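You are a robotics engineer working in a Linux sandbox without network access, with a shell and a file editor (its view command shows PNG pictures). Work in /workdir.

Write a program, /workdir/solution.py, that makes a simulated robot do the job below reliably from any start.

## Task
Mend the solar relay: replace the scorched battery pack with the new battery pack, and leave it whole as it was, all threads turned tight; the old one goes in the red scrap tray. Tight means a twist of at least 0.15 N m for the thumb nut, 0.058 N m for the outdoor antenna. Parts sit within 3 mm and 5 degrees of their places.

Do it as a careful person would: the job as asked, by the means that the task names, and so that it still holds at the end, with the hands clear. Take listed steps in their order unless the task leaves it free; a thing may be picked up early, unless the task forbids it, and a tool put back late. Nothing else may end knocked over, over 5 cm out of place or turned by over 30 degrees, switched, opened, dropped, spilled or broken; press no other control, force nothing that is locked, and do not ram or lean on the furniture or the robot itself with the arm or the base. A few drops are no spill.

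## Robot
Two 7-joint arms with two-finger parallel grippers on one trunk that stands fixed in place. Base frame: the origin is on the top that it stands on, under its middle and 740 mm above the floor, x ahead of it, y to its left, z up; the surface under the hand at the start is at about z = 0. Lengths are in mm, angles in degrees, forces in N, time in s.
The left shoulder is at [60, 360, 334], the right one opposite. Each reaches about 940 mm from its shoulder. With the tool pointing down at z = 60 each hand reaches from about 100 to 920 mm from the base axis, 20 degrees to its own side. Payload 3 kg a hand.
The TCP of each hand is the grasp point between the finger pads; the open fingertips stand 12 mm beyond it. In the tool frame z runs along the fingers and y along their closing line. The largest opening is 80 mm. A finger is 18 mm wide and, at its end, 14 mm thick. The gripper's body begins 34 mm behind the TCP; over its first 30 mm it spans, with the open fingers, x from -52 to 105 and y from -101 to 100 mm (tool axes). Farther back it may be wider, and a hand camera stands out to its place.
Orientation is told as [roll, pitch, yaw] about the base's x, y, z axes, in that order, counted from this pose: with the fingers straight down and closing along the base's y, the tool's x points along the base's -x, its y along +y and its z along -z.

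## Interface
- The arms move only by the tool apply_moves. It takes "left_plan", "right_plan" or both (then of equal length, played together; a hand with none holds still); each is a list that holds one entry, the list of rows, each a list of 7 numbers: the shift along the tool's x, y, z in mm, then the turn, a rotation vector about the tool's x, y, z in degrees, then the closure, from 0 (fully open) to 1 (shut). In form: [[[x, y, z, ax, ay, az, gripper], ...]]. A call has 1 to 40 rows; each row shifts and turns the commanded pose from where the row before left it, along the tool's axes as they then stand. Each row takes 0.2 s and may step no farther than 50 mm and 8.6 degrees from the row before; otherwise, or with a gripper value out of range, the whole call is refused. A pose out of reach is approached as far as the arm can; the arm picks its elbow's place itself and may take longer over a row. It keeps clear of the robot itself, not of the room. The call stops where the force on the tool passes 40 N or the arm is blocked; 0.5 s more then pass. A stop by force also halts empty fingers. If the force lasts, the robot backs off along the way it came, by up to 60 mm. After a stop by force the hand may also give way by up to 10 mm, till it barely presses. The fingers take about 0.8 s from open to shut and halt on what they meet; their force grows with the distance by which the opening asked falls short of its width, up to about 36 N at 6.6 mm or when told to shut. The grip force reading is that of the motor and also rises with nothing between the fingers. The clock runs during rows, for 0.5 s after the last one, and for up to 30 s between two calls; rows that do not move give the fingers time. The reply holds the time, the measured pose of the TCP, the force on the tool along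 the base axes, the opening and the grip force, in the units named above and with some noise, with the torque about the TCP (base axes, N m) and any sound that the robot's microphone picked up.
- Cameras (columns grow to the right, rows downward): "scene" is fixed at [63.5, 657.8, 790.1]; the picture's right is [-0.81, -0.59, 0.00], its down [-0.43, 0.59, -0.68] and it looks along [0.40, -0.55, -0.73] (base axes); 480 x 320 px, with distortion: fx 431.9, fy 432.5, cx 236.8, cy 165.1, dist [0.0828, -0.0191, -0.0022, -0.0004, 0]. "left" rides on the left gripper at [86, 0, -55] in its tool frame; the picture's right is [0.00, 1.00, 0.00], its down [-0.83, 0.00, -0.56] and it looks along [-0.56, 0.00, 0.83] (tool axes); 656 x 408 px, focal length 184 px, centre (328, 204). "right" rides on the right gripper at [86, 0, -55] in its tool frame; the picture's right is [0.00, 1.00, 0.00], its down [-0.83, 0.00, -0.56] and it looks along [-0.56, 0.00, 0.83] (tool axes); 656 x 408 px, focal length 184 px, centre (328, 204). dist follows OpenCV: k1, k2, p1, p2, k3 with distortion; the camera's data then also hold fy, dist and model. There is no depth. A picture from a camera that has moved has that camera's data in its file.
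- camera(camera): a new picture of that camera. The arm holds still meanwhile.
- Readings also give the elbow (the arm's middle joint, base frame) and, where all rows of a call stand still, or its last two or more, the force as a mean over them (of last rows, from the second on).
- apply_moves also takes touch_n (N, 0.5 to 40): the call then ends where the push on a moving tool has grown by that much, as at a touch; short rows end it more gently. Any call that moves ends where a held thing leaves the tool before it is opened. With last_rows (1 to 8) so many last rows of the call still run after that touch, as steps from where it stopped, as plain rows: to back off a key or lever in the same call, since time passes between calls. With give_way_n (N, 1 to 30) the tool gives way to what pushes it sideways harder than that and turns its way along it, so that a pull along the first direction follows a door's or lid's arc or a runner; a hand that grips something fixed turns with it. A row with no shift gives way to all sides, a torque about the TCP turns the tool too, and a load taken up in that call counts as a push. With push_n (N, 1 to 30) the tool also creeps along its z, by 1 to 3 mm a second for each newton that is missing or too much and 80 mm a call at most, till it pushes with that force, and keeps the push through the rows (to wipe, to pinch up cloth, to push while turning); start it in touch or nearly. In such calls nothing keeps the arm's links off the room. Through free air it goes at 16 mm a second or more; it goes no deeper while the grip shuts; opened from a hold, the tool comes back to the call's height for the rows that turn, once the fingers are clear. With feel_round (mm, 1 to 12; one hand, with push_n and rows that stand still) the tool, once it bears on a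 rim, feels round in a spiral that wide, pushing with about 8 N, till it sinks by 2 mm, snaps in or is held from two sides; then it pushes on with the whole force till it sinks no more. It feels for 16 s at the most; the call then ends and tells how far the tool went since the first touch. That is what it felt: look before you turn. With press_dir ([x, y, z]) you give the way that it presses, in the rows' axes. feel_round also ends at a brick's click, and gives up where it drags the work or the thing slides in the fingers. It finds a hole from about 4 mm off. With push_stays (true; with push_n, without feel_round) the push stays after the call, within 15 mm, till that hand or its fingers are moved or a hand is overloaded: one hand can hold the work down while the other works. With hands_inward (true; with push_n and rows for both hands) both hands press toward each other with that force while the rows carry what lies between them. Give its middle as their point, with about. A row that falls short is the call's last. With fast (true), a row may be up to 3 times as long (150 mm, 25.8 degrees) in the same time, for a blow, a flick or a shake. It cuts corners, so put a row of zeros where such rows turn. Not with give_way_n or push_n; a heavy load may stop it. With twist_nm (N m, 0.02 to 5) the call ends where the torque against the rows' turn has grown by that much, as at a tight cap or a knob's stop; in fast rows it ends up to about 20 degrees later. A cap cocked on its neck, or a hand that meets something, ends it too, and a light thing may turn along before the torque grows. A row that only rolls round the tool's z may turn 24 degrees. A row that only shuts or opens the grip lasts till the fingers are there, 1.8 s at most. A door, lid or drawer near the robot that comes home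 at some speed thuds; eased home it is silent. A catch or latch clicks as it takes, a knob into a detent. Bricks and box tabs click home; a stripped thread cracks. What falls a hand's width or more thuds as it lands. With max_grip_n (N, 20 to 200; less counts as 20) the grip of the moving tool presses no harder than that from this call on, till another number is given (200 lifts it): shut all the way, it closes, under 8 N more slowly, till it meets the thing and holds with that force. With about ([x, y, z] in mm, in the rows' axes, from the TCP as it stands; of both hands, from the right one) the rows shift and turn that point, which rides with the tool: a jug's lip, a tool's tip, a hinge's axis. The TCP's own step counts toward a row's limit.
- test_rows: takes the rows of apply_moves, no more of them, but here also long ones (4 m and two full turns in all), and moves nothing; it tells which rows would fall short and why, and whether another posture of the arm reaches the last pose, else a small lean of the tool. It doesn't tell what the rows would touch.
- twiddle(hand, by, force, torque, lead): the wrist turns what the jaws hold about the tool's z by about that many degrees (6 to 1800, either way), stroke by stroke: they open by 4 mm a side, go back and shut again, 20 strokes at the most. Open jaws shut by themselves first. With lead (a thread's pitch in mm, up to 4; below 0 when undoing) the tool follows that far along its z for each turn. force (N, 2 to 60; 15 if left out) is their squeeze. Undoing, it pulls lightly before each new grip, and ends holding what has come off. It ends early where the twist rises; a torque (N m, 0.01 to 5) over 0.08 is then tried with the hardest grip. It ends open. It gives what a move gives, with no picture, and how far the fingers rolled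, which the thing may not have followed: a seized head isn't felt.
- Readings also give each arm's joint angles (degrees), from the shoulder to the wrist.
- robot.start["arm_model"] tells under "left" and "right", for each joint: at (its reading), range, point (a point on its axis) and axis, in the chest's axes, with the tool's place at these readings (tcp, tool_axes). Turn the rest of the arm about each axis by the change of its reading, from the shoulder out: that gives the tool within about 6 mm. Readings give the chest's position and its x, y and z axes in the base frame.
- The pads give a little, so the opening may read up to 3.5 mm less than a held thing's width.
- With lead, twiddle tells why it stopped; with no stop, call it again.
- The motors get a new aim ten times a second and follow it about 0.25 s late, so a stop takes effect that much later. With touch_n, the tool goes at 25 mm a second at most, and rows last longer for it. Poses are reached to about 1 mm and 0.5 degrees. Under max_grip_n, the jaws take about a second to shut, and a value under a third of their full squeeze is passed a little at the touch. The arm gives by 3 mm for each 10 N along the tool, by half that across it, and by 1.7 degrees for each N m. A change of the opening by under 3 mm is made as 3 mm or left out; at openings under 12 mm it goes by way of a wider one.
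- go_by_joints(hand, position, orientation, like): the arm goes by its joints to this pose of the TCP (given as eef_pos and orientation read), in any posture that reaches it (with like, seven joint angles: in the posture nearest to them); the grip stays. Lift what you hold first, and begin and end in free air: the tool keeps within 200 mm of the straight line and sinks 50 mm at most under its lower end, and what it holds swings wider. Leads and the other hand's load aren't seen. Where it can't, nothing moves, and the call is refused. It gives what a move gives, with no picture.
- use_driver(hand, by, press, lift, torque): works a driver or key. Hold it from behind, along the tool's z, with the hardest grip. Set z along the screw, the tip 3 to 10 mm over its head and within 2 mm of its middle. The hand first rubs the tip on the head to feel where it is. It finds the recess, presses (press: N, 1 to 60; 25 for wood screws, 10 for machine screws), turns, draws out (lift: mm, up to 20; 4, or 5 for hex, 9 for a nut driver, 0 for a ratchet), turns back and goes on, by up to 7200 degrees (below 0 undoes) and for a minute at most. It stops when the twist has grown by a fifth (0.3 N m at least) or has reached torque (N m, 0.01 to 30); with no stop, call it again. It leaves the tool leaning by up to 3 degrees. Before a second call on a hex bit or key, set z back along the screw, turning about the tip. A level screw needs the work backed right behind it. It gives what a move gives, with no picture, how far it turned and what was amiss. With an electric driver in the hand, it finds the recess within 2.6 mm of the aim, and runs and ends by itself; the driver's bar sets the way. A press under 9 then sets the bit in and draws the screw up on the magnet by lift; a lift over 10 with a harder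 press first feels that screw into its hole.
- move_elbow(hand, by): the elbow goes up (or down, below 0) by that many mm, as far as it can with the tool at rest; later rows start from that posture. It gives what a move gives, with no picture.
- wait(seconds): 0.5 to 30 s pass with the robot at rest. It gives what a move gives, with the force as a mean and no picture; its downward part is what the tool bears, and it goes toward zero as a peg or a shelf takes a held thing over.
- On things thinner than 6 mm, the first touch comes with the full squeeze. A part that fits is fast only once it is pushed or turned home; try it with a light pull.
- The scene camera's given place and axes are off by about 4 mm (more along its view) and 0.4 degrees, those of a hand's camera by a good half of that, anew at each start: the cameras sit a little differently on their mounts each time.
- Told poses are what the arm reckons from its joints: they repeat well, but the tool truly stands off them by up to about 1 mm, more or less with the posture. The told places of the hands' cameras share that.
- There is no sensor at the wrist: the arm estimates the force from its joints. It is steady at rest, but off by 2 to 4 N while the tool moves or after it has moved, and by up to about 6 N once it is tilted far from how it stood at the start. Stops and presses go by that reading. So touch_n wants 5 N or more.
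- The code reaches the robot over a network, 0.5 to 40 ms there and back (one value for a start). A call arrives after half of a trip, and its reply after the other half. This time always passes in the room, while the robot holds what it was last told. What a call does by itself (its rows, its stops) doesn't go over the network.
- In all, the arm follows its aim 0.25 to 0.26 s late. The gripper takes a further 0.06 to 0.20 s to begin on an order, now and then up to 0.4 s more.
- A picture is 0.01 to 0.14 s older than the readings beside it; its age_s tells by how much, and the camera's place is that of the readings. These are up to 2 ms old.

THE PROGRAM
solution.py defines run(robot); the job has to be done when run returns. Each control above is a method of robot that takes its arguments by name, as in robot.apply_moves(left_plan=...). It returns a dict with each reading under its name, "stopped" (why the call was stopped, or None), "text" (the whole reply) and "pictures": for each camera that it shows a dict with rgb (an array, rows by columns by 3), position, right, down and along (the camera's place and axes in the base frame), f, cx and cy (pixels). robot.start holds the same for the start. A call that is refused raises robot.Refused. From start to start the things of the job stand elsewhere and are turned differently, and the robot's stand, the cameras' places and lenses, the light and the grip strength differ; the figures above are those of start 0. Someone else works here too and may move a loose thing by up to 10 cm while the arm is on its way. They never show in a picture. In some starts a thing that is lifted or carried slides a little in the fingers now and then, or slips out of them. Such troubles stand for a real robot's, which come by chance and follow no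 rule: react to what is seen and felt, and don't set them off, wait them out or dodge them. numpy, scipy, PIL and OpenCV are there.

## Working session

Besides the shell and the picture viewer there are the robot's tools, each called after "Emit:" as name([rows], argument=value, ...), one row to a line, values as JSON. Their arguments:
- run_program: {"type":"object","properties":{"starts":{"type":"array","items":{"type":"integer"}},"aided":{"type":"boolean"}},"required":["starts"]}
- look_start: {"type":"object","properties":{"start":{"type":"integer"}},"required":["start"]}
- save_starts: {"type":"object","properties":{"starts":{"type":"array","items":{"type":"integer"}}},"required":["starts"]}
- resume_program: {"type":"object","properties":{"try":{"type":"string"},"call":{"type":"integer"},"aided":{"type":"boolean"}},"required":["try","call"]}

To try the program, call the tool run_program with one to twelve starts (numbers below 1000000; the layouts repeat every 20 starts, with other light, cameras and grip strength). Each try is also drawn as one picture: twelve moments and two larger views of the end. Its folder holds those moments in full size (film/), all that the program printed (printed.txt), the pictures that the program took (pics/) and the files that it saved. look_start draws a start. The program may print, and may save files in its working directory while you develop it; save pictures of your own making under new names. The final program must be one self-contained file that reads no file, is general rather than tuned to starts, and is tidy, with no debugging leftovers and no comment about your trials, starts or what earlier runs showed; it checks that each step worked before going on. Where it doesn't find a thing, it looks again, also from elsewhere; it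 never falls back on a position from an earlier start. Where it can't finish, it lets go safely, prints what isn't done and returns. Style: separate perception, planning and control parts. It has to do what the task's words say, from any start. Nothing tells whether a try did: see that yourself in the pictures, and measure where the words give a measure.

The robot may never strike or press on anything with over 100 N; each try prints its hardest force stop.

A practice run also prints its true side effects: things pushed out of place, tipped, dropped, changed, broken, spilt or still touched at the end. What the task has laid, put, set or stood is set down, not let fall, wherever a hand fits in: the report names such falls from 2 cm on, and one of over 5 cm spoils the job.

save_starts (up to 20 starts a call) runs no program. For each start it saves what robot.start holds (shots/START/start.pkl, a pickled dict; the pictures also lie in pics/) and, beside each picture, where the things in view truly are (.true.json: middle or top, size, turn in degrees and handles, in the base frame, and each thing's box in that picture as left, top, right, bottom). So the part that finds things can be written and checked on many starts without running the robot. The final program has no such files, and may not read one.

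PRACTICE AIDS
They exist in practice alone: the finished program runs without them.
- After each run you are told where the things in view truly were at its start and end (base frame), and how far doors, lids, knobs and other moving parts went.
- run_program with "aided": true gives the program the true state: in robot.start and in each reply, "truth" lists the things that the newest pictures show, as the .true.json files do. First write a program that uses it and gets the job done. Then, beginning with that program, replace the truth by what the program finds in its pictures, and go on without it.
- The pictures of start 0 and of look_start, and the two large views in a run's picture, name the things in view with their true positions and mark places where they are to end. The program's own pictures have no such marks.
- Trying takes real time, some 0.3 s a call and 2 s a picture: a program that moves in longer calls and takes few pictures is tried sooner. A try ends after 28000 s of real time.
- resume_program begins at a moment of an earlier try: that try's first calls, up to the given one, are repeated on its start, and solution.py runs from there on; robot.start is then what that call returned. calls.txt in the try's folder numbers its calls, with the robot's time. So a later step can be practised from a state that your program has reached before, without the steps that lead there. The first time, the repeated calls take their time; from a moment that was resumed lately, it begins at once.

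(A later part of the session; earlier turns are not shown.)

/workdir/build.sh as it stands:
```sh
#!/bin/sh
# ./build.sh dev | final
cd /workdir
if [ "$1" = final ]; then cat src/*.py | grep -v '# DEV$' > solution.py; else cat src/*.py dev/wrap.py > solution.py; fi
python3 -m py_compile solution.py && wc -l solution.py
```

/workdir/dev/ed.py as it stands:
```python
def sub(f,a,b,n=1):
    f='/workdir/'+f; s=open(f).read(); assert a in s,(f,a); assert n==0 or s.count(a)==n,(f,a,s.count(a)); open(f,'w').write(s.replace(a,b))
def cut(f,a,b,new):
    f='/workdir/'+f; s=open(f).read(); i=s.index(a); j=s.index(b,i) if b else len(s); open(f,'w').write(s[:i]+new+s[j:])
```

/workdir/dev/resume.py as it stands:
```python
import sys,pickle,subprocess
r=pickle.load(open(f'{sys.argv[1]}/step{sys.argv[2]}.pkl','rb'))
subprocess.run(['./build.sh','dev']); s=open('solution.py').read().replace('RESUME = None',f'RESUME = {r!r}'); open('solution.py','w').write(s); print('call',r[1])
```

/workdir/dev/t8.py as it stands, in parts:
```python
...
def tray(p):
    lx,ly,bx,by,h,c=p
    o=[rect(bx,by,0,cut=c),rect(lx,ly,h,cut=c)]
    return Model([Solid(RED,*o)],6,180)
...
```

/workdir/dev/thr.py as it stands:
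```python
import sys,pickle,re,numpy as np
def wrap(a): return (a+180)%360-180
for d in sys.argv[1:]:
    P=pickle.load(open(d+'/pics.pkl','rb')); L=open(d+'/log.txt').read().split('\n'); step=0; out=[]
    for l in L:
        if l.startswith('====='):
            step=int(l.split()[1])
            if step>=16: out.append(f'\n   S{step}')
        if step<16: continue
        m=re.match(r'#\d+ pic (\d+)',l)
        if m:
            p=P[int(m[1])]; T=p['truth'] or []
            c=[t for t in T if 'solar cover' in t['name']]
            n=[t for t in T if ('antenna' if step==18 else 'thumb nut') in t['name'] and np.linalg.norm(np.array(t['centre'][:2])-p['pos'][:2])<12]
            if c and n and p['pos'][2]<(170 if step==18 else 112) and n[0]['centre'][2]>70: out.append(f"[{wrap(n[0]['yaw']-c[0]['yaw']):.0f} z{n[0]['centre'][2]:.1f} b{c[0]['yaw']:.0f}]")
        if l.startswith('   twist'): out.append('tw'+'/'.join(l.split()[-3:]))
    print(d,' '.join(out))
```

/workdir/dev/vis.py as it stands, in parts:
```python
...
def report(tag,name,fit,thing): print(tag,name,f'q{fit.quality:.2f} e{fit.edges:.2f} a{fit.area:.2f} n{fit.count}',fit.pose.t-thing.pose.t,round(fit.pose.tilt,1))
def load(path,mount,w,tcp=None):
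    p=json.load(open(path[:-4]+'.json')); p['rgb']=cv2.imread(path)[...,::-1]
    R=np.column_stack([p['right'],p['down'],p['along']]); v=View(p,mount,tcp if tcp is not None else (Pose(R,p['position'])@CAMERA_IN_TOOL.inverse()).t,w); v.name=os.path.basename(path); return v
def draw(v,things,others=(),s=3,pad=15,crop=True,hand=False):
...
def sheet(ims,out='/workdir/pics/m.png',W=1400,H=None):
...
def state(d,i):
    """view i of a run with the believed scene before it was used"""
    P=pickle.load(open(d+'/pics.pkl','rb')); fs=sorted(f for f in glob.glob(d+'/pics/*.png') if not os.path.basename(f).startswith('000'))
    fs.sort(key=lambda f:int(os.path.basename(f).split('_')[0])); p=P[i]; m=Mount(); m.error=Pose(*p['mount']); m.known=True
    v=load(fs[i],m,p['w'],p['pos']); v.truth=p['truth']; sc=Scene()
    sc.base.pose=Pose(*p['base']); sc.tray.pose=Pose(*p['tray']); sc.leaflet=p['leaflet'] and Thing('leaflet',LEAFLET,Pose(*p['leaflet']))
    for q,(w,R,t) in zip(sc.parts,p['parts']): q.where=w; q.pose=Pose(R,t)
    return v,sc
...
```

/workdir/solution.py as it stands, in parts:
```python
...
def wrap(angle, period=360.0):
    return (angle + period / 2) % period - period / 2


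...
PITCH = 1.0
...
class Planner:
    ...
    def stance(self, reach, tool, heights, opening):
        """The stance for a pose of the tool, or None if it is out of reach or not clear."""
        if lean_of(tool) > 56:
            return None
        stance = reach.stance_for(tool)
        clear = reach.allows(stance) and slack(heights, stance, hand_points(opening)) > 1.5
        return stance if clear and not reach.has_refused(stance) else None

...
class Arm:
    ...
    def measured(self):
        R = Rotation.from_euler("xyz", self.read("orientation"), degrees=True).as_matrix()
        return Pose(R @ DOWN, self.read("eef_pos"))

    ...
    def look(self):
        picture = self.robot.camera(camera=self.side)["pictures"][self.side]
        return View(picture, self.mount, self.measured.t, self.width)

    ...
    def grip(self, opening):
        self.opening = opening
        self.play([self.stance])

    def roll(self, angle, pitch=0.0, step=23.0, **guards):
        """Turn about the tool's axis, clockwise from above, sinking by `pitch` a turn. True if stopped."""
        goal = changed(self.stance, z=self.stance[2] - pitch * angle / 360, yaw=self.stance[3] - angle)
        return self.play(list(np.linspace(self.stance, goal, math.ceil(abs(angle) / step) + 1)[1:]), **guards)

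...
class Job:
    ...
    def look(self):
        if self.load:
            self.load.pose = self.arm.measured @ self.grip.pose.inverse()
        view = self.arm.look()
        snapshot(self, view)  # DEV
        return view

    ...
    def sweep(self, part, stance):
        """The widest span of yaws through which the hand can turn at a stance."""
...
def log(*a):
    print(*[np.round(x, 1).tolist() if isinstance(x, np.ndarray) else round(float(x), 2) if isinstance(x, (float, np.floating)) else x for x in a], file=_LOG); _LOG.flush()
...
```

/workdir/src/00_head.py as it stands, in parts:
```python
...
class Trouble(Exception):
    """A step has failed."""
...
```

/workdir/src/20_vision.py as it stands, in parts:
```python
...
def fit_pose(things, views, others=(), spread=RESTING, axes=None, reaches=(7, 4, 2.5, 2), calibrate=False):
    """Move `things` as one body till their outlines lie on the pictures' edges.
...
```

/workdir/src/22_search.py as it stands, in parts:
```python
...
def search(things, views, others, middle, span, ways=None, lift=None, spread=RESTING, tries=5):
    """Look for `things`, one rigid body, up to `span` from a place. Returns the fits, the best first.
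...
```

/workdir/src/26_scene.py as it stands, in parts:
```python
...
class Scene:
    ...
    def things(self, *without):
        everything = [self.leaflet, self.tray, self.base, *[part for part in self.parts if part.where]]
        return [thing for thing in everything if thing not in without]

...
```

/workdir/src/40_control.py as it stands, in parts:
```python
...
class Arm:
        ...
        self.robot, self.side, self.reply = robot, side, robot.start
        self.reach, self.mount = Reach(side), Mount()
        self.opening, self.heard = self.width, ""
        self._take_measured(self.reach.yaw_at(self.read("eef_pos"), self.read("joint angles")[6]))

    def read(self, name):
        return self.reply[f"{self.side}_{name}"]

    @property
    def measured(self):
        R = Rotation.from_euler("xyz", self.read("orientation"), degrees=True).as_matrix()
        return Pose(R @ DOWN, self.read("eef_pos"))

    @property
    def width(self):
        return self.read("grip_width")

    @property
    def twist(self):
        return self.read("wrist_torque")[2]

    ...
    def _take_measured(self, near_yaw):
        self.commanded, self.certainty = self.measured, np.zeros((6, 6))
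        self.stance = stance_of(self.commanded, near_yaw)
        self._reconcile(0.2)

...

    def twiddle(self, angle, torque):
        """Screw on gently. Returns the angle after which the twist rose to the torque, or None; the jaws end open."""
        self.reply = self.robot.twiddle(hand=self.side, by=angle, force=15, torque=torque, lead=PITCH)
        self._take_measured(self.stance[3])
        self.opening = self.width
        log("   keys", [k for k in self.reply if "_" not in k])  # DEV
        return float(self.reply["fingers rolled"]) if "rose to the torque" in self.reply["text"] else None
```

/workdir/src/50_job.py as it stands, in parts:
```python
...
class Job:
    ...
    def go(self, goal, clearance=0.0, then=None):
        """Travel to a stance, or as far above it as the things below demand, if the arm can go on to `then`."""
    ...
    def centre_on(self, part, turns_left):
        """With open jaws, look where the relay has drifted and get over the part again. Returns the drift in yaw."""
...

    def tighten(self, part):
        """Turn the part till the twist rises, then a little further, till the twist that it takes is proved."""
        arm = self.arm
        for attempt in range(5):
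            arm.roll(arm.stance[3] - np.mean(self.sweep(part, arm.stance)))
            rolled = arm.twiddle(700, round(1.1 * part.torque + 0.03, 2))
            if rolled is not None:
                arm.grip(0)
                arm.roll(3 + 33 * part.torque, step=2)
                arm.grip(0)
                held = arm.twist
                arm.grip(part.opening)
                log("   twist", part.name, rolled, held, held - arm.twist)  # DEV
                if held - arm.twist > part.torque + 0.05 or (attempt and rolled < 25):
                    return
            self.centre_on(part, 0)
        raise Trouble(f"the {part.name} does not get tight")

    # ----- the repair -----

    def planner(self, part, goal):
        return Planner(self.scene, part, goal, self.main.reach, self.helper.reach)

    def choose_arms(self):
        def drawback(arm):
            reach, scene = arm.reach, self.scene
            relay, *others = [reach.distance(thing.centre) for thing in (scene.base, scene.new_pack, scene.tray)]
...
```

```bash
cd /workdir && cat > dev/x_curve.py <<'E'

def _tighten(self, part):
    arm = self.arm
    def ty():
        self.look(); T = PROXY.truth
        c = [t for t in T if 'solar cover' in t['name']][0]
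        n = min([t for t in T if part.name in t['name']], key=lambda t: np.linalg.norm(np.array(t['centre'][:2]) - arm.stance[:2]))
        return wrap(n['yaw'] - c['yaw']), c['yaw']
    sw = self.sweep(part, arm.stance)
    arm.roll(arm.stance[3] - sw[1]); arm.grip(0); arm.roll(170, PITCH); arm.grip(part.opening)
    arm.roll(arm.stance[3] - sw[1] + 40)
    out = []
    for i in range(8):
        arm.roll(4, step=2); a = arm.twist; arm.grip(arm.opening); out.append((a, arm.twist))
    log('XX open', out)
    arm.grip(0); log('XX grip', arm.twist, ty())
    for i in range(N_STEPS):
        arm.roll(4, PITCH, step=2); a = arm.twist; arm.grip(0)
        log('XX', 4 * i + 4, a, arm.twist, round(arm.stance[3] - arm.measured.yaw + 180, 1) % 360, ty() if i % 3 == 2 else '', arm.heard); arm.heard = ''
    arm.grip(part.opening); log('XX released', arm.twist)
    for i in range(3):
        arm.roll(4, step=2); a = arm.twist; arm.grip(arm.opening); log('XX open', a, arm.twist)
    raise SystemError
N_STEPS = 39
Job.tighten = _tighten
E
python3 dev/resume.py runs/035_start231 18 && cat dev/x_curve.py >> solution.py
```

```text
2033 solution.py
call 517
```

Emit:
resume_program(try="runs/035_start231", call=517, aided=true)

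```text
start 231: the program crashed; ended at 966 s after 155 calls; force stops 0; side effects: none; picture: runs/036_start231/film.png
truly, at the start (base frame, mm): relay base middle [349.0, 88.0, 38.0], turned -99.0 degrees; solar cover middle [349.0, 88.0, 47.0], turned -99.0 degrees; new battery pack middle [430.0, 301.0, 10.0], turned 17.0 degrees; thumb nut middle [356.0, 132.0, 75.0], turned -99.0 degrees; thumb nut middle [342.0, 45.0, 75.0], turned -99.0 degrees; outdoor antenna middle [386.0, 153.0, 115.0], turned -99.0 degrees; red scrap tray top [408.0, -233.0, 4.0], turned -79.0 degrees; leaflet middle [663.0, 69.0, 133.0], turned -90.0 degrees; red scrap tray middle [408.0, -233.0, 12.0], turned -79.0 degrees
truly, at the end (base frame, mm): relay base middle [350.0, 88.0, 38.0], turned -98.0 degrees; solar cover middle [350.0, 88.0, 47.0], turned -98.0 degrees; new battery pack middle [350.0, 88.0, 20.0], turned -98.0 degrees; thumb nut middle [356.0, 131.0, 75.0], turned -179.0 degrees; thumb nut middle [343.0, 44.0, 75.0], turned 176.0 degrees; outdoor antenna middle [385.0, 153.0, 115.0], turned 114.0 degrees; scorched battery pack middle [408.0, -229.0, 14.0], turned -79.0 degrees; leaflet middle [663.0, 69.0, 133.0], turned -90.0 degrees; red scrap tray middle [408.0, -233.0, 12.0], turned -79.0 degrees
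Traceback (most recent call last):
  File "solution.py", line 2031, in run
    _run(PROXY)
    ~~~~^^^^^^^
  File "solution.py", line 1943, in run
    job.mend()
    ~~~~~~~~^^
  File "solution.py", line 1905, in mend
    self.bring(part, "relay")
    ~~~~~~~~~~^^^^^^^^^^^^^^^
  File "solution.py", line 2012, in _brought
    _bring(job, part, goal)
    ~~~~~~^^^^^^^^^^^^^^^^^
  File "solution.py", line 1872, in bring
    if part.where == goal == "tray" or self.advance(part, goal):
                                       ~~~~~~~~~~~~^^^^^^^^^^^^
  File "solution.py", line 1857, in advance
    self.fit(part, stance, target)
    ~~~~~~~~^^^^^^^^^^^^^^^^^^^^^^
  File "solution.py", line 1751, in fit
    self.screw_on(part)
    ~~~~~~~~~~~~~^^^^^^
  File "solution.py", line 1794, in screw_on
    self.tighten(part)
    ~~~~~~~~~~~~^^^^^^
  File "solution.py", line 2056, in _tighten
    raise SystemError
SystemError
```

```bash
cd /workdir && grep -E "^XX|held antenna" runs/036_start231/log.txt | cut -c1-200; python3 dev/thr.py runs/036_start231 | cut -c1-200
```

```text
   held antenna q 0.93 e 0.97 n 38 moved [-0.4, 0.1, -0.8] -0.0 tilt 0.1 ERR [0.6, -0.2, 0.3] - tilt 1
XX open [(-0.06, -0.06), (0.17, 0.17), (0.21, 0.21), (0.23, 0.23), (0.2, 0.2), (-0.02, -0.02), (0.04, 0.04), (-0.04, -0.04)]
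XX grip -0.02 (-76.0, -98.0)
XX 4 0.08 0.08 0.1  
XX 8 0.04 0.04 0.2  
XX 12 -0.03 -0.03 359.9 (-88.0, -98.0) 
XX 16 0.0 0.0 0.1  
XX 20 0.13 0.13 359.8  
XX 24 0.1 0.11 0.0 (-100.0, -98.0) 
XX 28 -0.05 -0.05 0.0  
XX 32 0.11 0.11 0.1  
XX 36 0.09 0.09 359.8 (-112.0, -98.0) 
XX 40 0.01 0.01 0.1  
XX 44 0.02 0.03 0.1  
XX 48 0.03 0.02 0.1 (-124.0, -98.0) 
XX 52 0.05 0.03 359.9  
XX 56 0.0 -0.03 359.9  
XX 60 0.06 0.02 0.2 (-136.0, -98.0) 
XX 64 0.2 0.13 0.0  
XX 68 0.27 0.23 359.8  
XX 72 0.42 0.36 0.1 (-143.0, -98.0) 
XX 76 0.31 0.24 0.1  
XX 80 0.14 0.1 359.8  
XX 84 0.13 0.05 0.0 (-145.0, -98.0) 
XX 88 0.23 0.19 0.0  
XX 92 0.12 0.11 359.9  
XX 96 0.05 -0.01 0.2 (-145.0, -98.0) 
XX 100 0.05 0.02 0.0  
XX 104 0.06 -0.02 359.9  
XX 108 0.14 0.1 359.9 (-146.0, -98.0) 
XX 112 0.13 0.1 359.9  
XX 116 0.17 0.13 359.9  
XX 120 0.12 0.09 359.9 (-147.0, -98.0) 
XX 124 0.06 0.03 359.9  
XX 128 0.13 0.08 359.7  
XX 132 0.14 0.1 359.8 (-147.0, -98.0) 
XX 136 0.3 0.25 0.0  
XX 140 0.16 0.1 359.8  
XX 144 0.26 0.24 359.9 (-148.0, -98.0) 
XX 148 0.16 0.13 359.8  
XX 152 0.14 0.11 0.0  
XX 156 0.08 0.05 359.7 (-148.0, -98.0) 
XX released -0.01
XX open 0.08 0.1
XX open 0.14 0.14
XX open -0.13 -0.13
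runs/036_start231 
   S18 [-123 z135.0 b-99] [158 z118.0 b-98] [93 z115.0 b-98] [-76 z115.0 b-98] [-88 z115.0 b-98] [-100 z115.0 b-98] [-112 z115.0 b-98] [-124 z115.0 b-98] [-136 z115.0 b-98] [-143 z115.0 b-98] [-145 z1
```

```bash
cd /workdir && cat > dev/thr2.py <<'E'
import sys,pickle,re,numpy as np
def wrap(a): return (a+180)%360-180
for d in sys.argv[1:]:
    P=pickle.load(open(d+'/pics.pkl','rb')); L=open(d+'/log.txt').read().split('\n'); step=0; out=[]; T3=[]; pend=None
    for l in L:
        if l.startswith('====='):
            step=int(l.split()[1]); first=None
            if step>=16: out.append(f' | S{step}')
        if step<16: continue
        m=re.search(r' T (-?[\d.]+) w',l)
        if m: T3.append(float(m[1]))
        if l.startswith('   twist'): out.append(f"r{float(l.split()[-3]):.0f}:{T3[-3]-T3[-1]:.2f}"); pend=1
        m=re.match(r'#\d+ pic (\d+)',l)
        if m:
            p=P[int(m[1])]; T=p['truth'] or []
            c=[t for t in T if 'solar cover' in t['name']]
            n=[t for t in T if ('antenna' if step==18 else 'thumb nut') in t['name'] and np.linalg.norm(np.array(t['centre'][:2])-p['pos'][:2])<12]
            if c and n and p['pos'][2]<(190 if step==18 else 112) and n[0]['centre'][2]>70:
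                y=n[0]['yaw']-c[0]['yaw']
                if n[0]['centre'][2]>(125 if step==18 else 90): first=y
                if pend and first is not None: out.append(f"@{wrap(first-y):.0f}"); pend=None
    print(d[-3:],' '.join(out))
E
python3 dev/thr2.py runs/035_*
```

```text
205  | S16 r225:0.34 @26 r2:0.19 @27  | S17 r235:0.32 @28 r1:0.41 @34  | S18 r225:0.18 @18
207  | S16 r219:0.32 @28 r2:0.32 @33  | S17 r235:0.21 @26 r1:0.37 @32  | S18 r231:0.11 @20 r2:0.09 @19
209  | S16 r240:0.16 @27 r1:0.30 @32  | S17 r235:0.29 @31 r61:0.27 @36 r2:0.24 @38  | S18 r210:0.08 @16 r2:0.16 @20
222  | S16 r209:0.23 @31 r29:0.31 @37  | S17 r245:0.31 @35 r251:0.32 @41 r2:0.30 @43  | S18 r210:0.10 @16 r2:0.05 @16
223  | S16 r225:0.32 @44  | S17 r241:0.27 @24 r22:0.34 @32  | S18 r231:0.13 @20 r2:0.12 @22
228  | S16 r224:0.26 @27 r2:0.20 @34  | S17 r235:0.38 @30 r87:0.23 @37  | S18 r225:0.15 @21 r2:0.16 @23
230  | S16 r234:0.26 @28 r0:0.33 @33  | S17 r218:0.28 @27 r2:0.08 @28  | S18 r209:0.14 @23 r1:0.16 @24
231  | S16 r235:0.29 @27 r21:0.27 @33  | S17 r235:0.24 @31 r23:0.39 @37  | S18 r225:0.12 @19 r1:0.13 @22
232  | S16 r235:0.23 @29 r61:0.21 @33 r2:0.36 @34  | S17 r219:0.23 @29 r158:0.21 @31 r194:0.24 @33 r71:0.18 @35 r2:0.35 @35  | S18 r235:0.11 @21 r2:0.14 @22
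233  | S16 r209:0.26 @27 r12:0.26 @34  | S17 r312:0.27 @108 r81:0.20 @114 r2:0.60 @118  | S18 r231:0.07 @17 r2:0.15 @23
237  | S16 r235:0.30 @28 r363:0.28 @36 r1:0.32 @39  | S17 r210:0.28 @33 r2:0.48 @38  | S18 r228:0.05 @16 r2:0.14 @23
238  | S16 r235:0.21 @26 r2:0.50 @34  | S17 r209:0.27 @32 r1:0.09 @36  | S18 r216:0.05 @15 r2:0.12 @21
```

```bash
cd /workdir && python3 - <<'E'
exec(open('dev/ed.py').read())
cut('src/50_job.py','    def tighten(self, part):','    # ----- the repair -----','''    def tighten(self, part):
        """Turn the part till the twist rises, then a little at a time, till the twist that it takes is proved."""
        arm, twists = self.arm, []
        for _ in range(7):
            arm.roll(arm.stance[3] - np.mean(self.sweep(part, arm.stance)))
            if twists or arm.twiddle(700, part.torque + 0.03):
                twists.append(arm.try_twist(11, part.opening))
                log("   twist", part.name, arm.reply["clock"], len(twists), twists[-1])  # DEV
                if np.mean(twists) > part.torque + 0.05 / len(twists):
                    return
                if twists[-1] < 0.3 * part.torque:
                    twists = []
            self.centre_on(part, 0)
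        raise Trouble(f"the {part.name} does not get tight")

''')
cut('src/40_control.py','    def twiddle(self',None,'''    def twiddle(self, angle, torque):
        """Screw on gently. True if the twist has risen to the torque; the jaws end open."""
        self.reply = self.robot.twiddle(hand=self.side, by=angle, force=15, torque=torque, lead=PITCH)
        self._take_measured(self.stance[3])
        self.opening = self.width
        return "rose to the torque" in self.reply["text"]

    def try_twist(self, angle, opening):
        """Grip, turn on by an angle and let go. Returns by how much the twist on the wrist fell as the jaws opened."""
        self.grip(0)
        self.roll(angle, step=2)
        held = self.read("wrist_torque")[2]
        self.grip(opening)
        return held - self.read("wrist_torque")[2]


''')
sub('src/40_control.py','''    @property
    def twist(self):
        return self.read("wrist_torque")[2]

''','')
E
grep -n "\.twist" src/*.py; for s in 207 237; do awk '/===== 9 /{f=1} /===== 10 /{f=0} f' runs/035_start$s/log.txt | grep -v -E "gap|keys|test $" | cut -c1-175 | sed -n '8,34p'; echo; done
```

```text
#264 pic 47
   follow relay q 0.78 e 0.81 n 282 moved [-0.3, 0.2, 0.0] -0.0 tilt 0.0 ERR [0.1, 0.6, 0.0] 0.5 tilt 0
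#265 ap l 408.6 263.2 -133.7 33.3 | 0.2 0.0 -111.3 F -0.82 0.26 0.11 T 0.05 w 37.7 J -14 -57
#266 ap l 410.8 263.0 -133.7 111.3 | 0.1 0.1 -111.3 F -0.8 0.6 -2.4 T -0.06 w 37.7 J -18 -52 heard: pop
  plan put tray [234.2, -357.1, 34.9, -163.3, -0.0, -14.0] 14.0
#268 ap l 415.8 233.9 -356.8 92.9 | 0.1 -14.2 -163.5 F -2.9 1.4 -0.8 T 0.13 w 37.7 J 67 -68
#269 pic 48
   held old pack q 0.52 e 0.68 n 106 moved [1.1, 0.1, 0.9] 0.3 tilt 14.0 ERR [0.8, 0.5, -0.2] 0.6 tilt 14
   in hand [0.8, 0.2, 22.3] [-0.1, 0.9, -0.3]
  weak tray 0.4
   follow tray q 0.51 e 0.53 n 49 moved [-8.7, 2.9, -0.0] -3.1 tilt 0.0 ERR [-9.2, 2.5, -0.0] -0.1 tilt 0
#270 ap l 417.2 224.1 -354.7 93.3 | -1.0 -14.4 -163.2 F -1.3 0.6 -1.3 T 0.01 w 37.7 J 71 -65
#271 ap l 420.7 224.7 -355.0 37.8 | -1.0 -14.4 -163.2 F -2.2 0.2 1.9 T 0.13 w 37.7 J 68 -66 touch=5 stopped in row 15 (left hand): TOUCH
   touch True 3.79
#272 ap l 422.1 224.7 -355.0 37.8 | -1.0 -14.4 -163.2 F -2.41 0.31 1.82 T 0.13 w 45.5 J 68 -66
#273 ap l 423.4 235.5 -351.7 81.3 | -0.9 -14.4 -163.2 F -1.9 0.0 0.3 T 0.01 w 45.5 J 70 -66
#274 pic 49
  weak old pack 0.17
   follow old pack q 0.17 e 0.34 n 128 moved [1.8, -1.2, 0.0] 4.9 tilt 0.0 ERR [1.1, -1.3, -10.0] 3.8 tilt 17
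#275 mo l 425.3 235.7 -351.7 81.3 | -1.0 -14.4 -163.1 F -1.8 0.3 0.5 T 0.05 w 45.5 J 58 -71 by=200 left hand out of reach, approached as far as the arm can: row 1
   way refused
#276 mo l 426.1 235.6 -351.7 81.1 | -1.0 -14.4 -163.2 F -1.8 0.3 0.5 T 0.05 w 45.5 J 58 -71 by=200 left hand out of reach, approached as far as the arm can: row 1
#278 ap l 429.3 180.0 -125.1 199.4 | 0.0 0.0 -121.2 F -0.9 0.3 -1.3 T 0.04 w 45.5 J 90 -4
#279 go l 432.6 180.1 -125.2 199.1 | -0.2 0.1 -121.3 F -2.1 1.1 -0.3 T 0.11 w 45.5 J 5 -45 posit=[180.0, -125.1, 199.4] orien=[0.0, 0.0, -121.2] like=[76.1513867059638, 0, 0, 
   way refused
#281 ap l 433.6 180.0 -125.0 200.0 | 0.2 -0.2 -121.3 F -1.8 0.5 -0.3 T 0.08 w 45.5 J 5 -45
   way refused

#252 pic 47
   follow relay q 0.65 e 0.71 n 282 moved [-0.4, 0.0, 0.0] 0.0 tilt 0.0 ERR [-0.8, -0.8, 0.0] -0.5 tilt 0
#253 ap r 383.1 229.4 83.0 33.4 | -0.2 0.0 -175.5 F -0.53 0.07 -0.41 T 0.03 w 37.5 J 25 -89
#254 ap r 385.3 229.1 82.9 111.2 | -0.1 0.0 -175.5 F -0.8 1.1 -1.3 T -0.07 w 37.5 J 39 -100 heard: pop
  plan put tray [316.7, -304.1, 39.1, 149.9, -0.0, -24.0] 24.0
#256 ap r 389.6 316.7 -303.9 96.9 | 0.0 -24.1 149.7 F -0.2 1.0 -1.7 T -0.17 w 37.5 J 23 -165
#257 pic 48
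  weak held old pack 0.5 0.61
   held old pack q 0.5 e 0.61 n 105 moved [0.4, -0.1, 0.3] -0.9 tilt 23.5 ERR [0.2, -0.3, -0.0] -0.9 tilt 24
   in hand [0.3, -0.2, 23.0] [0.5, -1.0, -0.6]
  weak tray 0.4
   follow tray q 0.48 e 0.51 n 71 moved [-10.2, -0.4, -0.0] 4.1 tilt 0.0 ERR [-11.3, -0.8, -0.0] 0.1 tilt 0
#258 ap r 390.8 306.4 -304.2 97.4 | 1.1 -24.4 150.3 F 0.2 0.9 -0.2 T -0.13 w 37.5 J 23 -165
#259 ap r 394.7 306.6 -304.0 39.4 | 1.0 -24.3 150.3 F -0.7 -1.8 2.2 T 0.0 w 37.5 J 22 -165 touch=5 stopped in row 17 (right hand): TOUCH
   touch True 0.65
#260 ap r 396.1 306.8 -304.2 39.5 | 0.8 -24.8 150.7 F -1.71 -0.95 0.34 T -0.05 w 45.4 J 22 -166
#261 ap r 397.5 322.7 -312.6 79.7 | 0.8 -24.8 150.7 F -2.0 0.9 1.7 T -0.1 w 45.4 J 22 -165
#262 pic 49
  weak old pack 0.24
   follow old pack q 0.24 e 0.32 n 121 moved [0.3, -2.1, 0.0] 6.2 tilt 0.0 ERR [-2.0, -1.9, -10.0] 5.3 tilt 18
#264 ap r 400.5 424.5 -272.3 210.1 | 0.0 0.1 178.8 F -1.2 0.9 -1.8 T -0.06 w 45.4 J 24 -174
#265 pic 50
#267 ap r 404.4 424.3 -272.1 209.9 | 0.2 -0.1 58.6 F -2.0 1.5 -2.6 T 0.05 w 45.4 J 48 -65
#268 pic 51
#270 ap r 408.4 424.9 -272.0 210.1 | 0.0 -0.2 -61.6 F -1.6 -0.4 -1.7 T -0.16 w 45.4 J 67 40
#271 pic 52
   follow tray q 0.51 e 0.61 n 225 moved [10.8, 0.4, 0.0] -0.2 tilt 0.0 ERR [-0.5, -0.4, 0.0] -0.1 tilt 0
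```

```bash
cd /workdir && cat dev/vis.py; cat src/20_vision.py
```

```text
import json,glob,sys,os
import numpy as np, cv2
G=globals()
for f in sorted(glob.glob('/workdir/src/*.py')): exec(open(f).read(),G)
def log(*a): print(*a)
def report(tag,name,fit,thing): print(tag,name,f'q{fit.quality:.2f} e{fit.edges:.2f} a{fit.area:.2f} n{fit.count}',fit.pose.t-thing.pose.t,round(fit.pose.tilt,1))
def load(path,mount,w,tcp=None):
    p=json.load(open(path[:-4]+'.json')); p['rgb']=cv2.imread(path)[...,::-1]
    R=np.column_stack([p['right'],p['down'],p['along']]); v=View(p,mount,tcp if tcp is not None else (Pose(R,p['position'])@CAMERA_IN_TOOL.inverse()).t,w); v.name=os.path.basename(path); return v
def draw(v,things,others=(),s=3,pad=15,crop=True,hand=False):
    im=cv2.resize((np.clip(v.image,0,1)*255).astype(np.uint8),None,fx=s,fy=s,interpolation=cv2.INTER_CUBIC)
    pts,pix,nr,col=outline(v,things,others)
    if hand:
        g=np.mgrid[0:656:3,0:408:3].reshape(2,-1).T.astype(float); c=v.cast(g,[])[1]
        for q in g[c==HAND]: cv2.circle(im,tuple(((q+.5)*s).astype(int)),1,(255,0,255),-1)
    if len(pix):
        off,conf=trace(v,pix,nr,col,2.5)
        for q,o,c in zip(pix,off,conf):
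            cv2.circle(im,tuple(np.rint(((q+.5)*s-.5)*16).astype(int)),18,(0,255,0) if abs(o)<.9 and c>.25 else (255,0,255) if c>.25 else (0,255,255),-1,cv2.LINE_AA,4)
    if crop:
        c=np.clip(v.project(np.vstack([t.pose@t.model.corners for t in things])),0,v.size-1)
        lo=np.maximum(c.min(0)-pad,0).astype(int)*s; hi=(c.max(0)+pad).astype(int)*s
        im=im[lo[1]:hi[1],lo[0]:hi[0]]
    return np.ascontiguousarray(im[::-1,::-1])
def sheet(ims,out='/workdir/pics/m.png',W=1400,H=None):
    if H: ims=[cv2.resize(i,None,fx=min(H/i.shape[0],W/i.shape[1]),fy=min(H/i.shape[0],W/i.shape[1]),interpolation=cv2.INTER_AREA) for i in ims]
    x=y=h=0; pl=[]
    for i in ims:
        if x+i.shape[1]>W and x: x=0; y+=h; h=0
        pl.append((x,y)); x+=i.shape[1]+3; h=max(h,i.shape[0]+3)
    S=np.zeros((y+h,max(a+i.shape[1] for (a,b),i in zip(pl,ims)),3),np.uint8)
    for (a,b),i in zip(pl,ims): S[b:b+i.shape[0],a:a+i.shape[1]]=i
    cv2.imwrite(out,S[...,::-1])
def ortho(v,pose,z,lx,ly,s=6):
    X,Y=np.meshgrid(np.arange(-lx*s/2,lx*s/2)/s,-np.arange(-ly*s/2,ly*s/2)/s)
    px=v.project(pose@np.stack([X,Y,np.full(X.shape,z)],-1)).astype(np.float32)
    im=(np.clip(cv2.remap(v.image,px,None,cv2.INTER_CUBIC),0,1)*255).astype(np.uint8)
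    for k in range(-int(lx/20)*10,int(lx/2)+1,10):
        for j in range(-int(ly/20)*10,int(ly/2)+1,10): cv2.circle(im,(int(lx*s/2+k*s),int(ly*s/2-j*s)),3 if k==0 or j==0 else 1,(0,255,0),-1)
    return im

import pickle,time
np.set_printoptions(precision=1,suppress=True)
F=Pose.flat
def runviews(d,mounts=None):
    mounts=mounts or {'left':Mount(),'right':Mount()}
    P=pickle.load(open(d+'/pics.pkl','rb')); fs=sorted(f for f in glob.glob(d+'/pics/*.png') if not os.path.basename(f).startswith('000'))
    vs=[]
    for p,f in zip(P,fs):
        v=load(f,mounts[p['side']],p['w'],p['pos']); v.truth=p['truth']; v.side=p['side']; v.n=p['n']; vs.append(v)
    return vs
def state(d,i):
    """view i of a run with the believed scene before it was used"""
    P=pickle.load(open(d+'/pics.pkl','rb')); fs=sorted(f for f in glob.glob(d+'/pics/*.png') if not os.path.basename(f).startswith('000'))
    fs.sort(key=lambda f:int(os.path.basename(f).split('_')[0])); p=P[i]; m=Mount(); m.error=Pose(*p['mount']); m.known=True
    v=load(fs[i],m,p['w'],p['pos']); v.truth=p['truth']; sc=Scene()
    sc.base.pose=Pose(*p['base']); sc.tray.pose=Pose(*p['tray']); sc.leaflet=p['leaflet'] and Thing('leaflet',LEAFLET,Pose(*p['leaflet']))
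    for q,(w,R,t) in zip(sc.parts,p['parts']): q.where=w; q.pose=Pose(R,t)
    return v,sc
def held_views(d):
    P=pickle.load(open(d+'/pics.pkl','rb'))
    return [(i,[w for w,_,_ in p['parts']].index('hand')) for i,p in enumerate(P) if 'parts' in p and 'hand' in [w for w,_,_ in p['parts']]]
import io,zlib,base64
class _Un(pickle.Unpickler):
    def persistent_load(s,k): return G.get(k)
def step(d,i):
    j=Job.__new__(Job); j.__dict__.update(_Un(io.BytesIO(zlib.decompress(base64.b64decode(pickle.load(open(f'{d}/step{i}.pkl','rb'))[2])))).load()); j.scene.around=surroundings(j.scene.wood); return j
# =============================================================================
# Perception
# =============================================================================

WOOD_RGB = np.array([0.61, 0.50, 0.35], np.float32)


def band(value, low, high, soft):
    """1 between low and high, fading to 0 over `soft` on either side."""
    return np.clip(np.minimum(value - low, high - value) / soft + 1, 0, 1)


def balance(rgb):
    """Remove colour cast and exposure, with the table's wood as the reference."""
    image = rgb.astype(np.float32) / 255
    hue, sat, val = cv2.split(cv2.cvtColor(image, cv2.COLOR_RGB2HSV))
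    wood = (hue > 24) & (hue < 48) & (sat > 0.33) & (sat < 0.68) & (val > 0.25)
    if wood.mean() < 0.02:
        return image
    return image * (WOOD_RGB / np.median(image[wood], axis=0))


def classify(image):
    """How well each pixel fits each colour class, from 0 to 1."""
    hue, sat, val = cv2.split(cv2.cvtColor(image, cv2.COLOR_RGB2HSV))
    warm = wrap(hue)
    chroma = sat * val
    fit = np.zeros((HAND + 1, *hue.shape), np.float32)
    fit[WOOD] = band(warm, 29, 42, 5) * band(sat, 0.33, 0.55, 0.1) * band(val, 0.33, 9, 0.12)
    fit[GREY] = band(sat, -1, 0.17, 0.12) * band(val, 0.3, 9, 0.12)
    fit[DARK] = band(val, -1, 0.22, 0.12) * band(chroma, -1, 0.06, 0.05)
    fit[BLUE] = band(hue, 210, 235, 12) * band(sat, 0.5, 9, 0.2) * band(chroma, 0.11, 9, 0.06)
    fit[NAVY] = band(hue, 205, 260, 25) * band(chroma, 0.05, 0.22, 0.04) * band(val, -1, 0.45, 0.15)
    fit[RED] = band(warm, -15, 6, 7) * band(sat, 0.42, 9, 0.17)
    fit[ORANGE] = band(warm, 14, 25, 5) * band(sat, 0.62, 9, 0.1)
    fit[BROWN] = band(warm, 14, 32, 5) * band(chroma, 0.04, 0.16, 0.04) * band(val, -1, 0.5, 0.1)
    fit[SOOT] = band(chroma, -1, 0.05, 0.04) * band(val, -1, 0.5, 0.1)
    fit[YELLOW] = band(warm, 36, 55, 8) * band(sat, 0.5, 9, 0.25)
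    return fit


class View:
    """One picture of a hand camera, with the hand that blocks part of it."""

    def __init__(self, picture, mount, tcp, opening):
        self.image = balance(picture["rgb"])
        self.fit = classify(self.image)
        axes = Rotation.from_matrix(np.column_stack([picture["right"], picture["down"], picture["along"]]))
        self.hand = Thing("hand", hand_model(opening), Pose(axes.as_matrix() @ CAMERA_IN_TOOL.R.T, tcp))
        self.told = self.hand.pose @ CAMERA_IN_TOOL
        self.focal = picture["f"]
        self.middle = np.array([picture["cx"], picture["cy"]]) - 0.5
        self.size = np.array(self.image.shape[1::-1])
        self.mount = mount

    @property
    def camera(self):
        return self.told @ self.mount.error

    def project(self, points):
        local = self.camera.inverse() @ points
        depth = np.maximum(local[..., 2:], 1.0)
        return local[..., :2] / depth * self.focal + self.middle

    def rays(self, pixels):
        return unit(np.c_[(pixels - self.middle) / self.focal, np.ones(len(pixels))] @ self.camera.R.T)

    def contains(self, pixels, margin=0):
        return ((pixels >= margin) & (pixels <= self.size - 1 - margin)).all(-1)

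    def fit_at(self, colours, pixels):
        index = np.clip(np.rint(pixels), 0, self.size - 1).astype(int)
        return self.fit[colours, index[..., 1], index[..., 0]]

    def cast(self, pixels, things):
        """What should show at these pixels: distance, colour class and index of the thing."""
        origin, rays = self.camera.t, self.rays(pixels)
        distance, colour, owner = np.full(len(rays), np.inf), np.full(len(rays), WOOD), np.full(len(rays), -1)
        for index, thing in enumerate([*things, self.hand]):
            start, local = thing.pose.inverse() @ origin, rays @ thing.pose.R
            for solid in thing.model.solids:
                to_centre = solid.centre - start
                near = np.flatnonzero(to_centre @ to_centre - (local @ to_centre) ** 2 < solid.radius ** 2)
                if not len(near):
                    continue
                reach, face = solid.hit(start, local[near])
                first = reach < distance[near]
                seen = near[first]
                distance[seen], owner[seen] = reach[first], index
                colour[seen] = solid.colour_at(start + local[seen] * reach[first, None], face[first] == 1)
        return distance, colour, owner


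class Mount:
    """How a camera truly sits, relative to the place that is told for it."""

    def __init__(self):
        self.error, self.known = Pose(), False

    def vector(self):
        return np.r_[self.error.t, Rotation.from_matrix(self.error.R).as_rotvec(degrees=True)]


def outline(view, things, others):
    """Points where `things` should show a change of colour, with their direction in the picture."""
    parts = []
    for thing in things:
        model = thing.model
        towards = thing.pose.inverse() @ view.camera.t - model.points
        rim = (towards * model.left).sum(1) * (towards * model.right).sum(1) < 0
        parts.append(np.c_[thing.pose @ model.points[rim], model.tangents[rim] @ thing.pose.R.T])
    points, tangents = np.hsplit(np.vstack(parts), 2)
    pixels = view.project(points)
    along = unit(view.project(points + 0.1 * tangents) - pixels)
    normals = np.c_[along[:, 1], -along[:, 0]]
    keep = view.contains(pixels, 4)
    points, pixels, normals = points[keep], pixels[keep], normals[keep]
    sides = np.vstack([pixels - 0.6 * normals, pixels + 0.6 * normals])
    distance, colour, _ = [a.reshape(2, -1) for a in view.cast(sides, [*things, *others])]
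    own = np.linalg.norm(points - view.camera.t, axis=1)
    keep = (distance.min(0) > own * 0.975 - 1) & (colour[0] != colour[1]) & (colour.max(0) != HAND)
    return points[keep], pixels[keep], normals[keep], colour[:, keep]


def trace(view, pixels, normals, colours, reach):
    """Find each expected change of colour along its normal: offset in pixels and confidence."""
    steps = np.arange(-reach - 2.5, reach + 2.75, 0.5)
    line = (pixels[:, None] + steps[:, None] * normals[:, None]).astype(np.float32)
    aside = 0.8 * np.c_[-normals[:, 1], normals[:, 0]].astype(np.float32)[:, None]
    profile = sum(cv2.remap(view.image, line + k * aside, None, cv2.INTER_LINEAR, borderMode=cv2.BORDER_REPLICATE)
                  for k in (-1, 0, 1)) / 3
    change = profile[:, 6:-4] - profile[:, 4:-6]
    grey = change.mean(2, keepdims=True)
    strength = np.sqrt((grey ** 2).sum(2) + 3 * ((change - grey) ** 2).sum(2))
    lead = view.fit_at(colours[0][:, None], line) - view.fit_at(colours[1][:, None], line)
    right_way = np.clip(lead[:, 2:-8] - lead[:, 8:-2], 0, 1)
    right_way[np.isin(colours, (BROWN, WOOD)).all(0)] = 1  # too much alike to tell which side is which
    offsets = steps[5:-5]
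    peak = np.zeros(strength.shape, bool)
    peak[:, 1:-1] = (strength[:, 1:-1] >= strength[:, :-2]) & (strength[:, 1:-1] > strength[:, 2:])
    merit = peak * right_way * np.minimum(strength / 0.08, 1) * strength ** 0.25
    best = np.clip((merit * np.exp(-0.5 * (offsets / reach) ** 2)).argmax(1), 1, len(offsets) - 2)
    row = np.arange(len(best))
    before, here, after = (strength[row, best + k] for k in (-1, 0, 1))
    shift = np.clip(0.5 * (before - after) / np.minimum(before - 2 * here + after, -1e-6), -0.5, 0.5)
    confidence = (peak * right_way * np.minimum(strength / 0.08, 1))[row, best]
    return offsets[best] + 0.5 * shift, confidence


def sensitivity(view, points, normals, pivot):
    """Pixels along the normals per mm and degree of the thing (base axes) and of the mount."""
    camera = view.camera
    local = camera.inverse() @ points
    slope = np.c_[normals, -(normals * local[:, :2]).sum(1) / local[:, 2]] * (view.focal / local[:, 2:])
    world = slope @ camera.R.T
    return np.c_[world, np.radians(np.cross(points - pivot, world)), -slope, -np.radians(np.cross(local, slope))]


class Fit:
    """The outcome of fitting: the move that lays the things on the picture, and how well."""

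    def __init__(self, things, move, edges, count, area):
        self.move, self.edges, self.count, self.area = move, edges, count, area
        self.things = [thing.at(move @ thing.pose) for thing in things]
        self.pose = self.things[0].pose
        self.quality = edges * area * min(1.0, count / 12)


RESTING = (30, 30, 0.02, 0.02, 0.02, 30)
LOOSE = (30, 30, 3, 2, 2, 30)
FREE = (30, 30, 10, 8, 8, 30)
IN_HAND = (4, 0.6, 4, 1, 4, 1.5)
ROUND_IN_HAND = (0.25, 0.25, 3, 0.2, 0.3, 0.02)
MOUNT_SPREAD = np.array([2.5, 2.5, 3.5, 0.2, 0.2, 0.2])


def fit_pose(things, views, others=(), spread=RESTING, axes=None, reaches=(7, 4, 2.5, 2), calibrate=False):
    """Move `things` as one body till their outlines lie on the pictures' edges.

    spread: how far the body may be from its pose along and about `axes` (base axes if None).
    calibrate: fit the camera's mount too, which takes views from several sides.
    """
    axes = np.eye(3) if axes is None else axes
    frame = np.kron(np.eye(2), axes)
    firm = np.r_[1 / np.square(spread), 1 / MOUNT_SPREAD ** 2 if calibrate else np.full(6, 1e12)]
    pivot, state, move = things[0].centre, np.zeros(12), Pose()
    mount = views[0].mount
    if calibrate:
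        state[6:] = mount.vector()
    edges = count = 0
    for reach in reaches:
        rows, offsets, trust = [], [], []
        for view in views:
            points, pixels, normals, colours = outline(view, [t.at(move @ t.pose) for t in things], others)
            if len(points):
                offset, confidence = trace(view, pixels, normals, colours, reach)
                rows.append(sensitivity(view, points, normals, move @ pivot))
                offsets.append(offset)
                trust.append(confidence)
        if not rows:
            return Fit(things, move, 0, 0, 0)
        rows, offsets, trust = np.vstack(rows), np.concatenate(offsets), np.concatenate(trust)
        rows[:, :6] = rows[:, :6] @ frame
        count = len(offsets)
        noise = 0.3 * math.sqrt(max(1.0, count / (30 * len(views))))
        step = np.zeros(12)
        for scale in np.geomspace(reach, max(0.5, reach / 5), 6):
            weight = trust / (1 + ((offsets - rows @ step) / scale) ** 2) ** 2 / noise ** 2
            step = np.linalg.solve(rows.T * weight @ rows + np.diag(firm), rows.T @ (weight * offsets) - firm * state)
        state += step
        R = turn(axes @ state[3:6])
        move = Pose(R, pivot + axes @ state[:3] - R @ pivot)
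        if calibrate:
            mount.error = Pose(turn(state[9:]), state[6:9])
        edges = np.mean((np.abs(offsets - rows @ step) < 0.9) & (trust > 0.25))
    return Fit(things, move, edges, count, agreement([t.at(move @ t.pose) for t in things], views, others))


def fit_mount(things, views, others):
    return fit_pose(things, views, others, reaches=(9, 7, 5, 4, 3, 2, 2), calibrate=True)


def agreement(things, views, others=()):
    """How well the pictures show the colours that `things` should have, from 0 to 1."""
    total, count = np.zeros(HAND + 1), np.zeros(HAND + 1)
    corners = np.vstack([t.pose @ t.model.corners for t in things])
    for view in views:
        frame = np.clip(view.project(corners), 0, view.size - 1)
        low, high = frame.min(0), frame.max(0)
        step = max(1.0, math.sqrt(np.prod(high - low) / 2500))
        pixels = np.mgrid[low[0]:high[0]:step, low[1]:high[1]:step].reshape(2, -1).T
        _, colour, owner = view.cast(pixels, [*things, *others])
        mine = (owner >= 0) & (owner < len(things)) & (colour < ANY)
        np.add.at(total, colour[mine], view.fit_at(colour[mine], pixels[mine]))
        np.add.at(count, colour[mine], 1)
    weight = np.sqrt(count)
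    return float((total / np.maximum(count, 1)) @ weight / weight.sum()) if count.any() else 0.0


CAMERA_IN_TOOL = Pose(turn([0, -34.23, 0]) @ turn([0, 0, 90]), (85.7, 0, -54.2))


def hand_model(opening):
    """What the gripper hides from its own camera, a little oversize, in the tool frame."""
    solids = [box(HAND, 58, 220, -90, -32, traced=False)]
    for side in (1, -1):
        def cut(z, inner, outer):
            return rect(21, outer - inner, z, 0, side * (opening / 2 + (inner + outer) / 2))
        solids += [Solid(HAND, cut(-10, -1.5, 20), cut(13.5, -1.5, 16), traced=False),
                   Solid(HAND, cut(-26, 14, 38), cut(-8, 2, 20), traced=False),
                   Solid(HAND, cut(-36, 8, 42), cut(-22, 8, 36), traced=False)]
    return Model(solids)
```

```bash
cd /workdir && cat > /tmp/a.py <<'E'
exec(open('/workdir/dev/vis.py').read())
ims=[]
for d,i in (('runs/035_start207',48),('runs/035_start237',48),('runs/035_start238',48),('runs/035_start237',51)):
    P=pickle.load(open(d+'/pics.pkl','rb'))
    v,sc=state(d,i); o=sc.things(sc.tray)
    f=fit_pose([sc.tray],[v],o); report('',d,f,sc.tray)
    print([t for t in v.truth if 'tray' in t['name']], sc.tray.pose.t, sc.tray.pose.yaw)
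    ims.append(draw(v,[sc.tray],o,s=4,pad=30))
sheet(ims,H=420)
E
python3 /tmp/a.py
```

```text
 runs/035_start207 q0.41 e0.49 a0.83 n55 [-0.3  0.7 -0. ] 0.0
[{'name': 'red scrap tray', 'top': [227.0, -377.0, 4.0], 'size': [130.0, 90.0], 'yaw': -103.0}, {'name': 'red scrap tray', 'centre': [227.0, -377.0, 12.0], 'size': [140.0, 100.0, 24.0], 'yaw': -103.0, 'tilt': 0, 'foot_top_z': [0.0, 24.0]}] [ 226.5 -377.5    0. ] 76.67953438356955
 runs/035_start237 q0.40 e0.48 a0.83 n71 [ 0.3 -0.5 -0. ] 0.0
[{'name': 'red scrap tray', 'top': [313.0, -301.0, 4.0], 'size': [130.0, 90.0], 'yaw': -90.0}, {'name': 'red scrap tray', 'centre': [313.0, -301.0, 12.0], 'size': [140.0, 100.0, 24.0], 'yaw': -90.0, 'tilt': 0, 'foot_top_z': [0.0, 24.0]}] [ 311.9 -301.4    0. ] 89.87272890721482
 runs/035_start238 q0.46 e0.56 a0.82 n41 [ 0.3  0.4 -0. ] 0.0
[{'name': 'red scrap tray', 'top': [291.0, -341.0, 4.0], 'size': [130.0, 90.0], 'yaw': -60.0}, {'name': 'red scrap tray', 'centre': [291.0, -341.0, 12.0], 'size': [140.0, 100.0, 24.0], 'yaw': -60.0, 'tilt': 0, 'foot_top_z': [0.0, 24.0]}] [ 291.2 -341.8    0. ] -59.659640407360605
 runs/035_start237 q0.79 e0.87 a0.92 n52 [10.6  0.5 -0. ] 0.0
[{'name': 'red scrap tray', 'top': [313.0, -301.0, 4.0], 'size': [130.0, 90.0], 'yaw': -90.0}, {'name': 'red scrap tray', 'centre': [313.0, -301.0, 12.0], 'size': [140.0, 100.0, 24.0], 'yaw': -90.0, 'tilt': 0, 'foot_top_z': [0.0, 24.0]}] [ 301.7 -301.8    0. ] 90.12848584441313
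```

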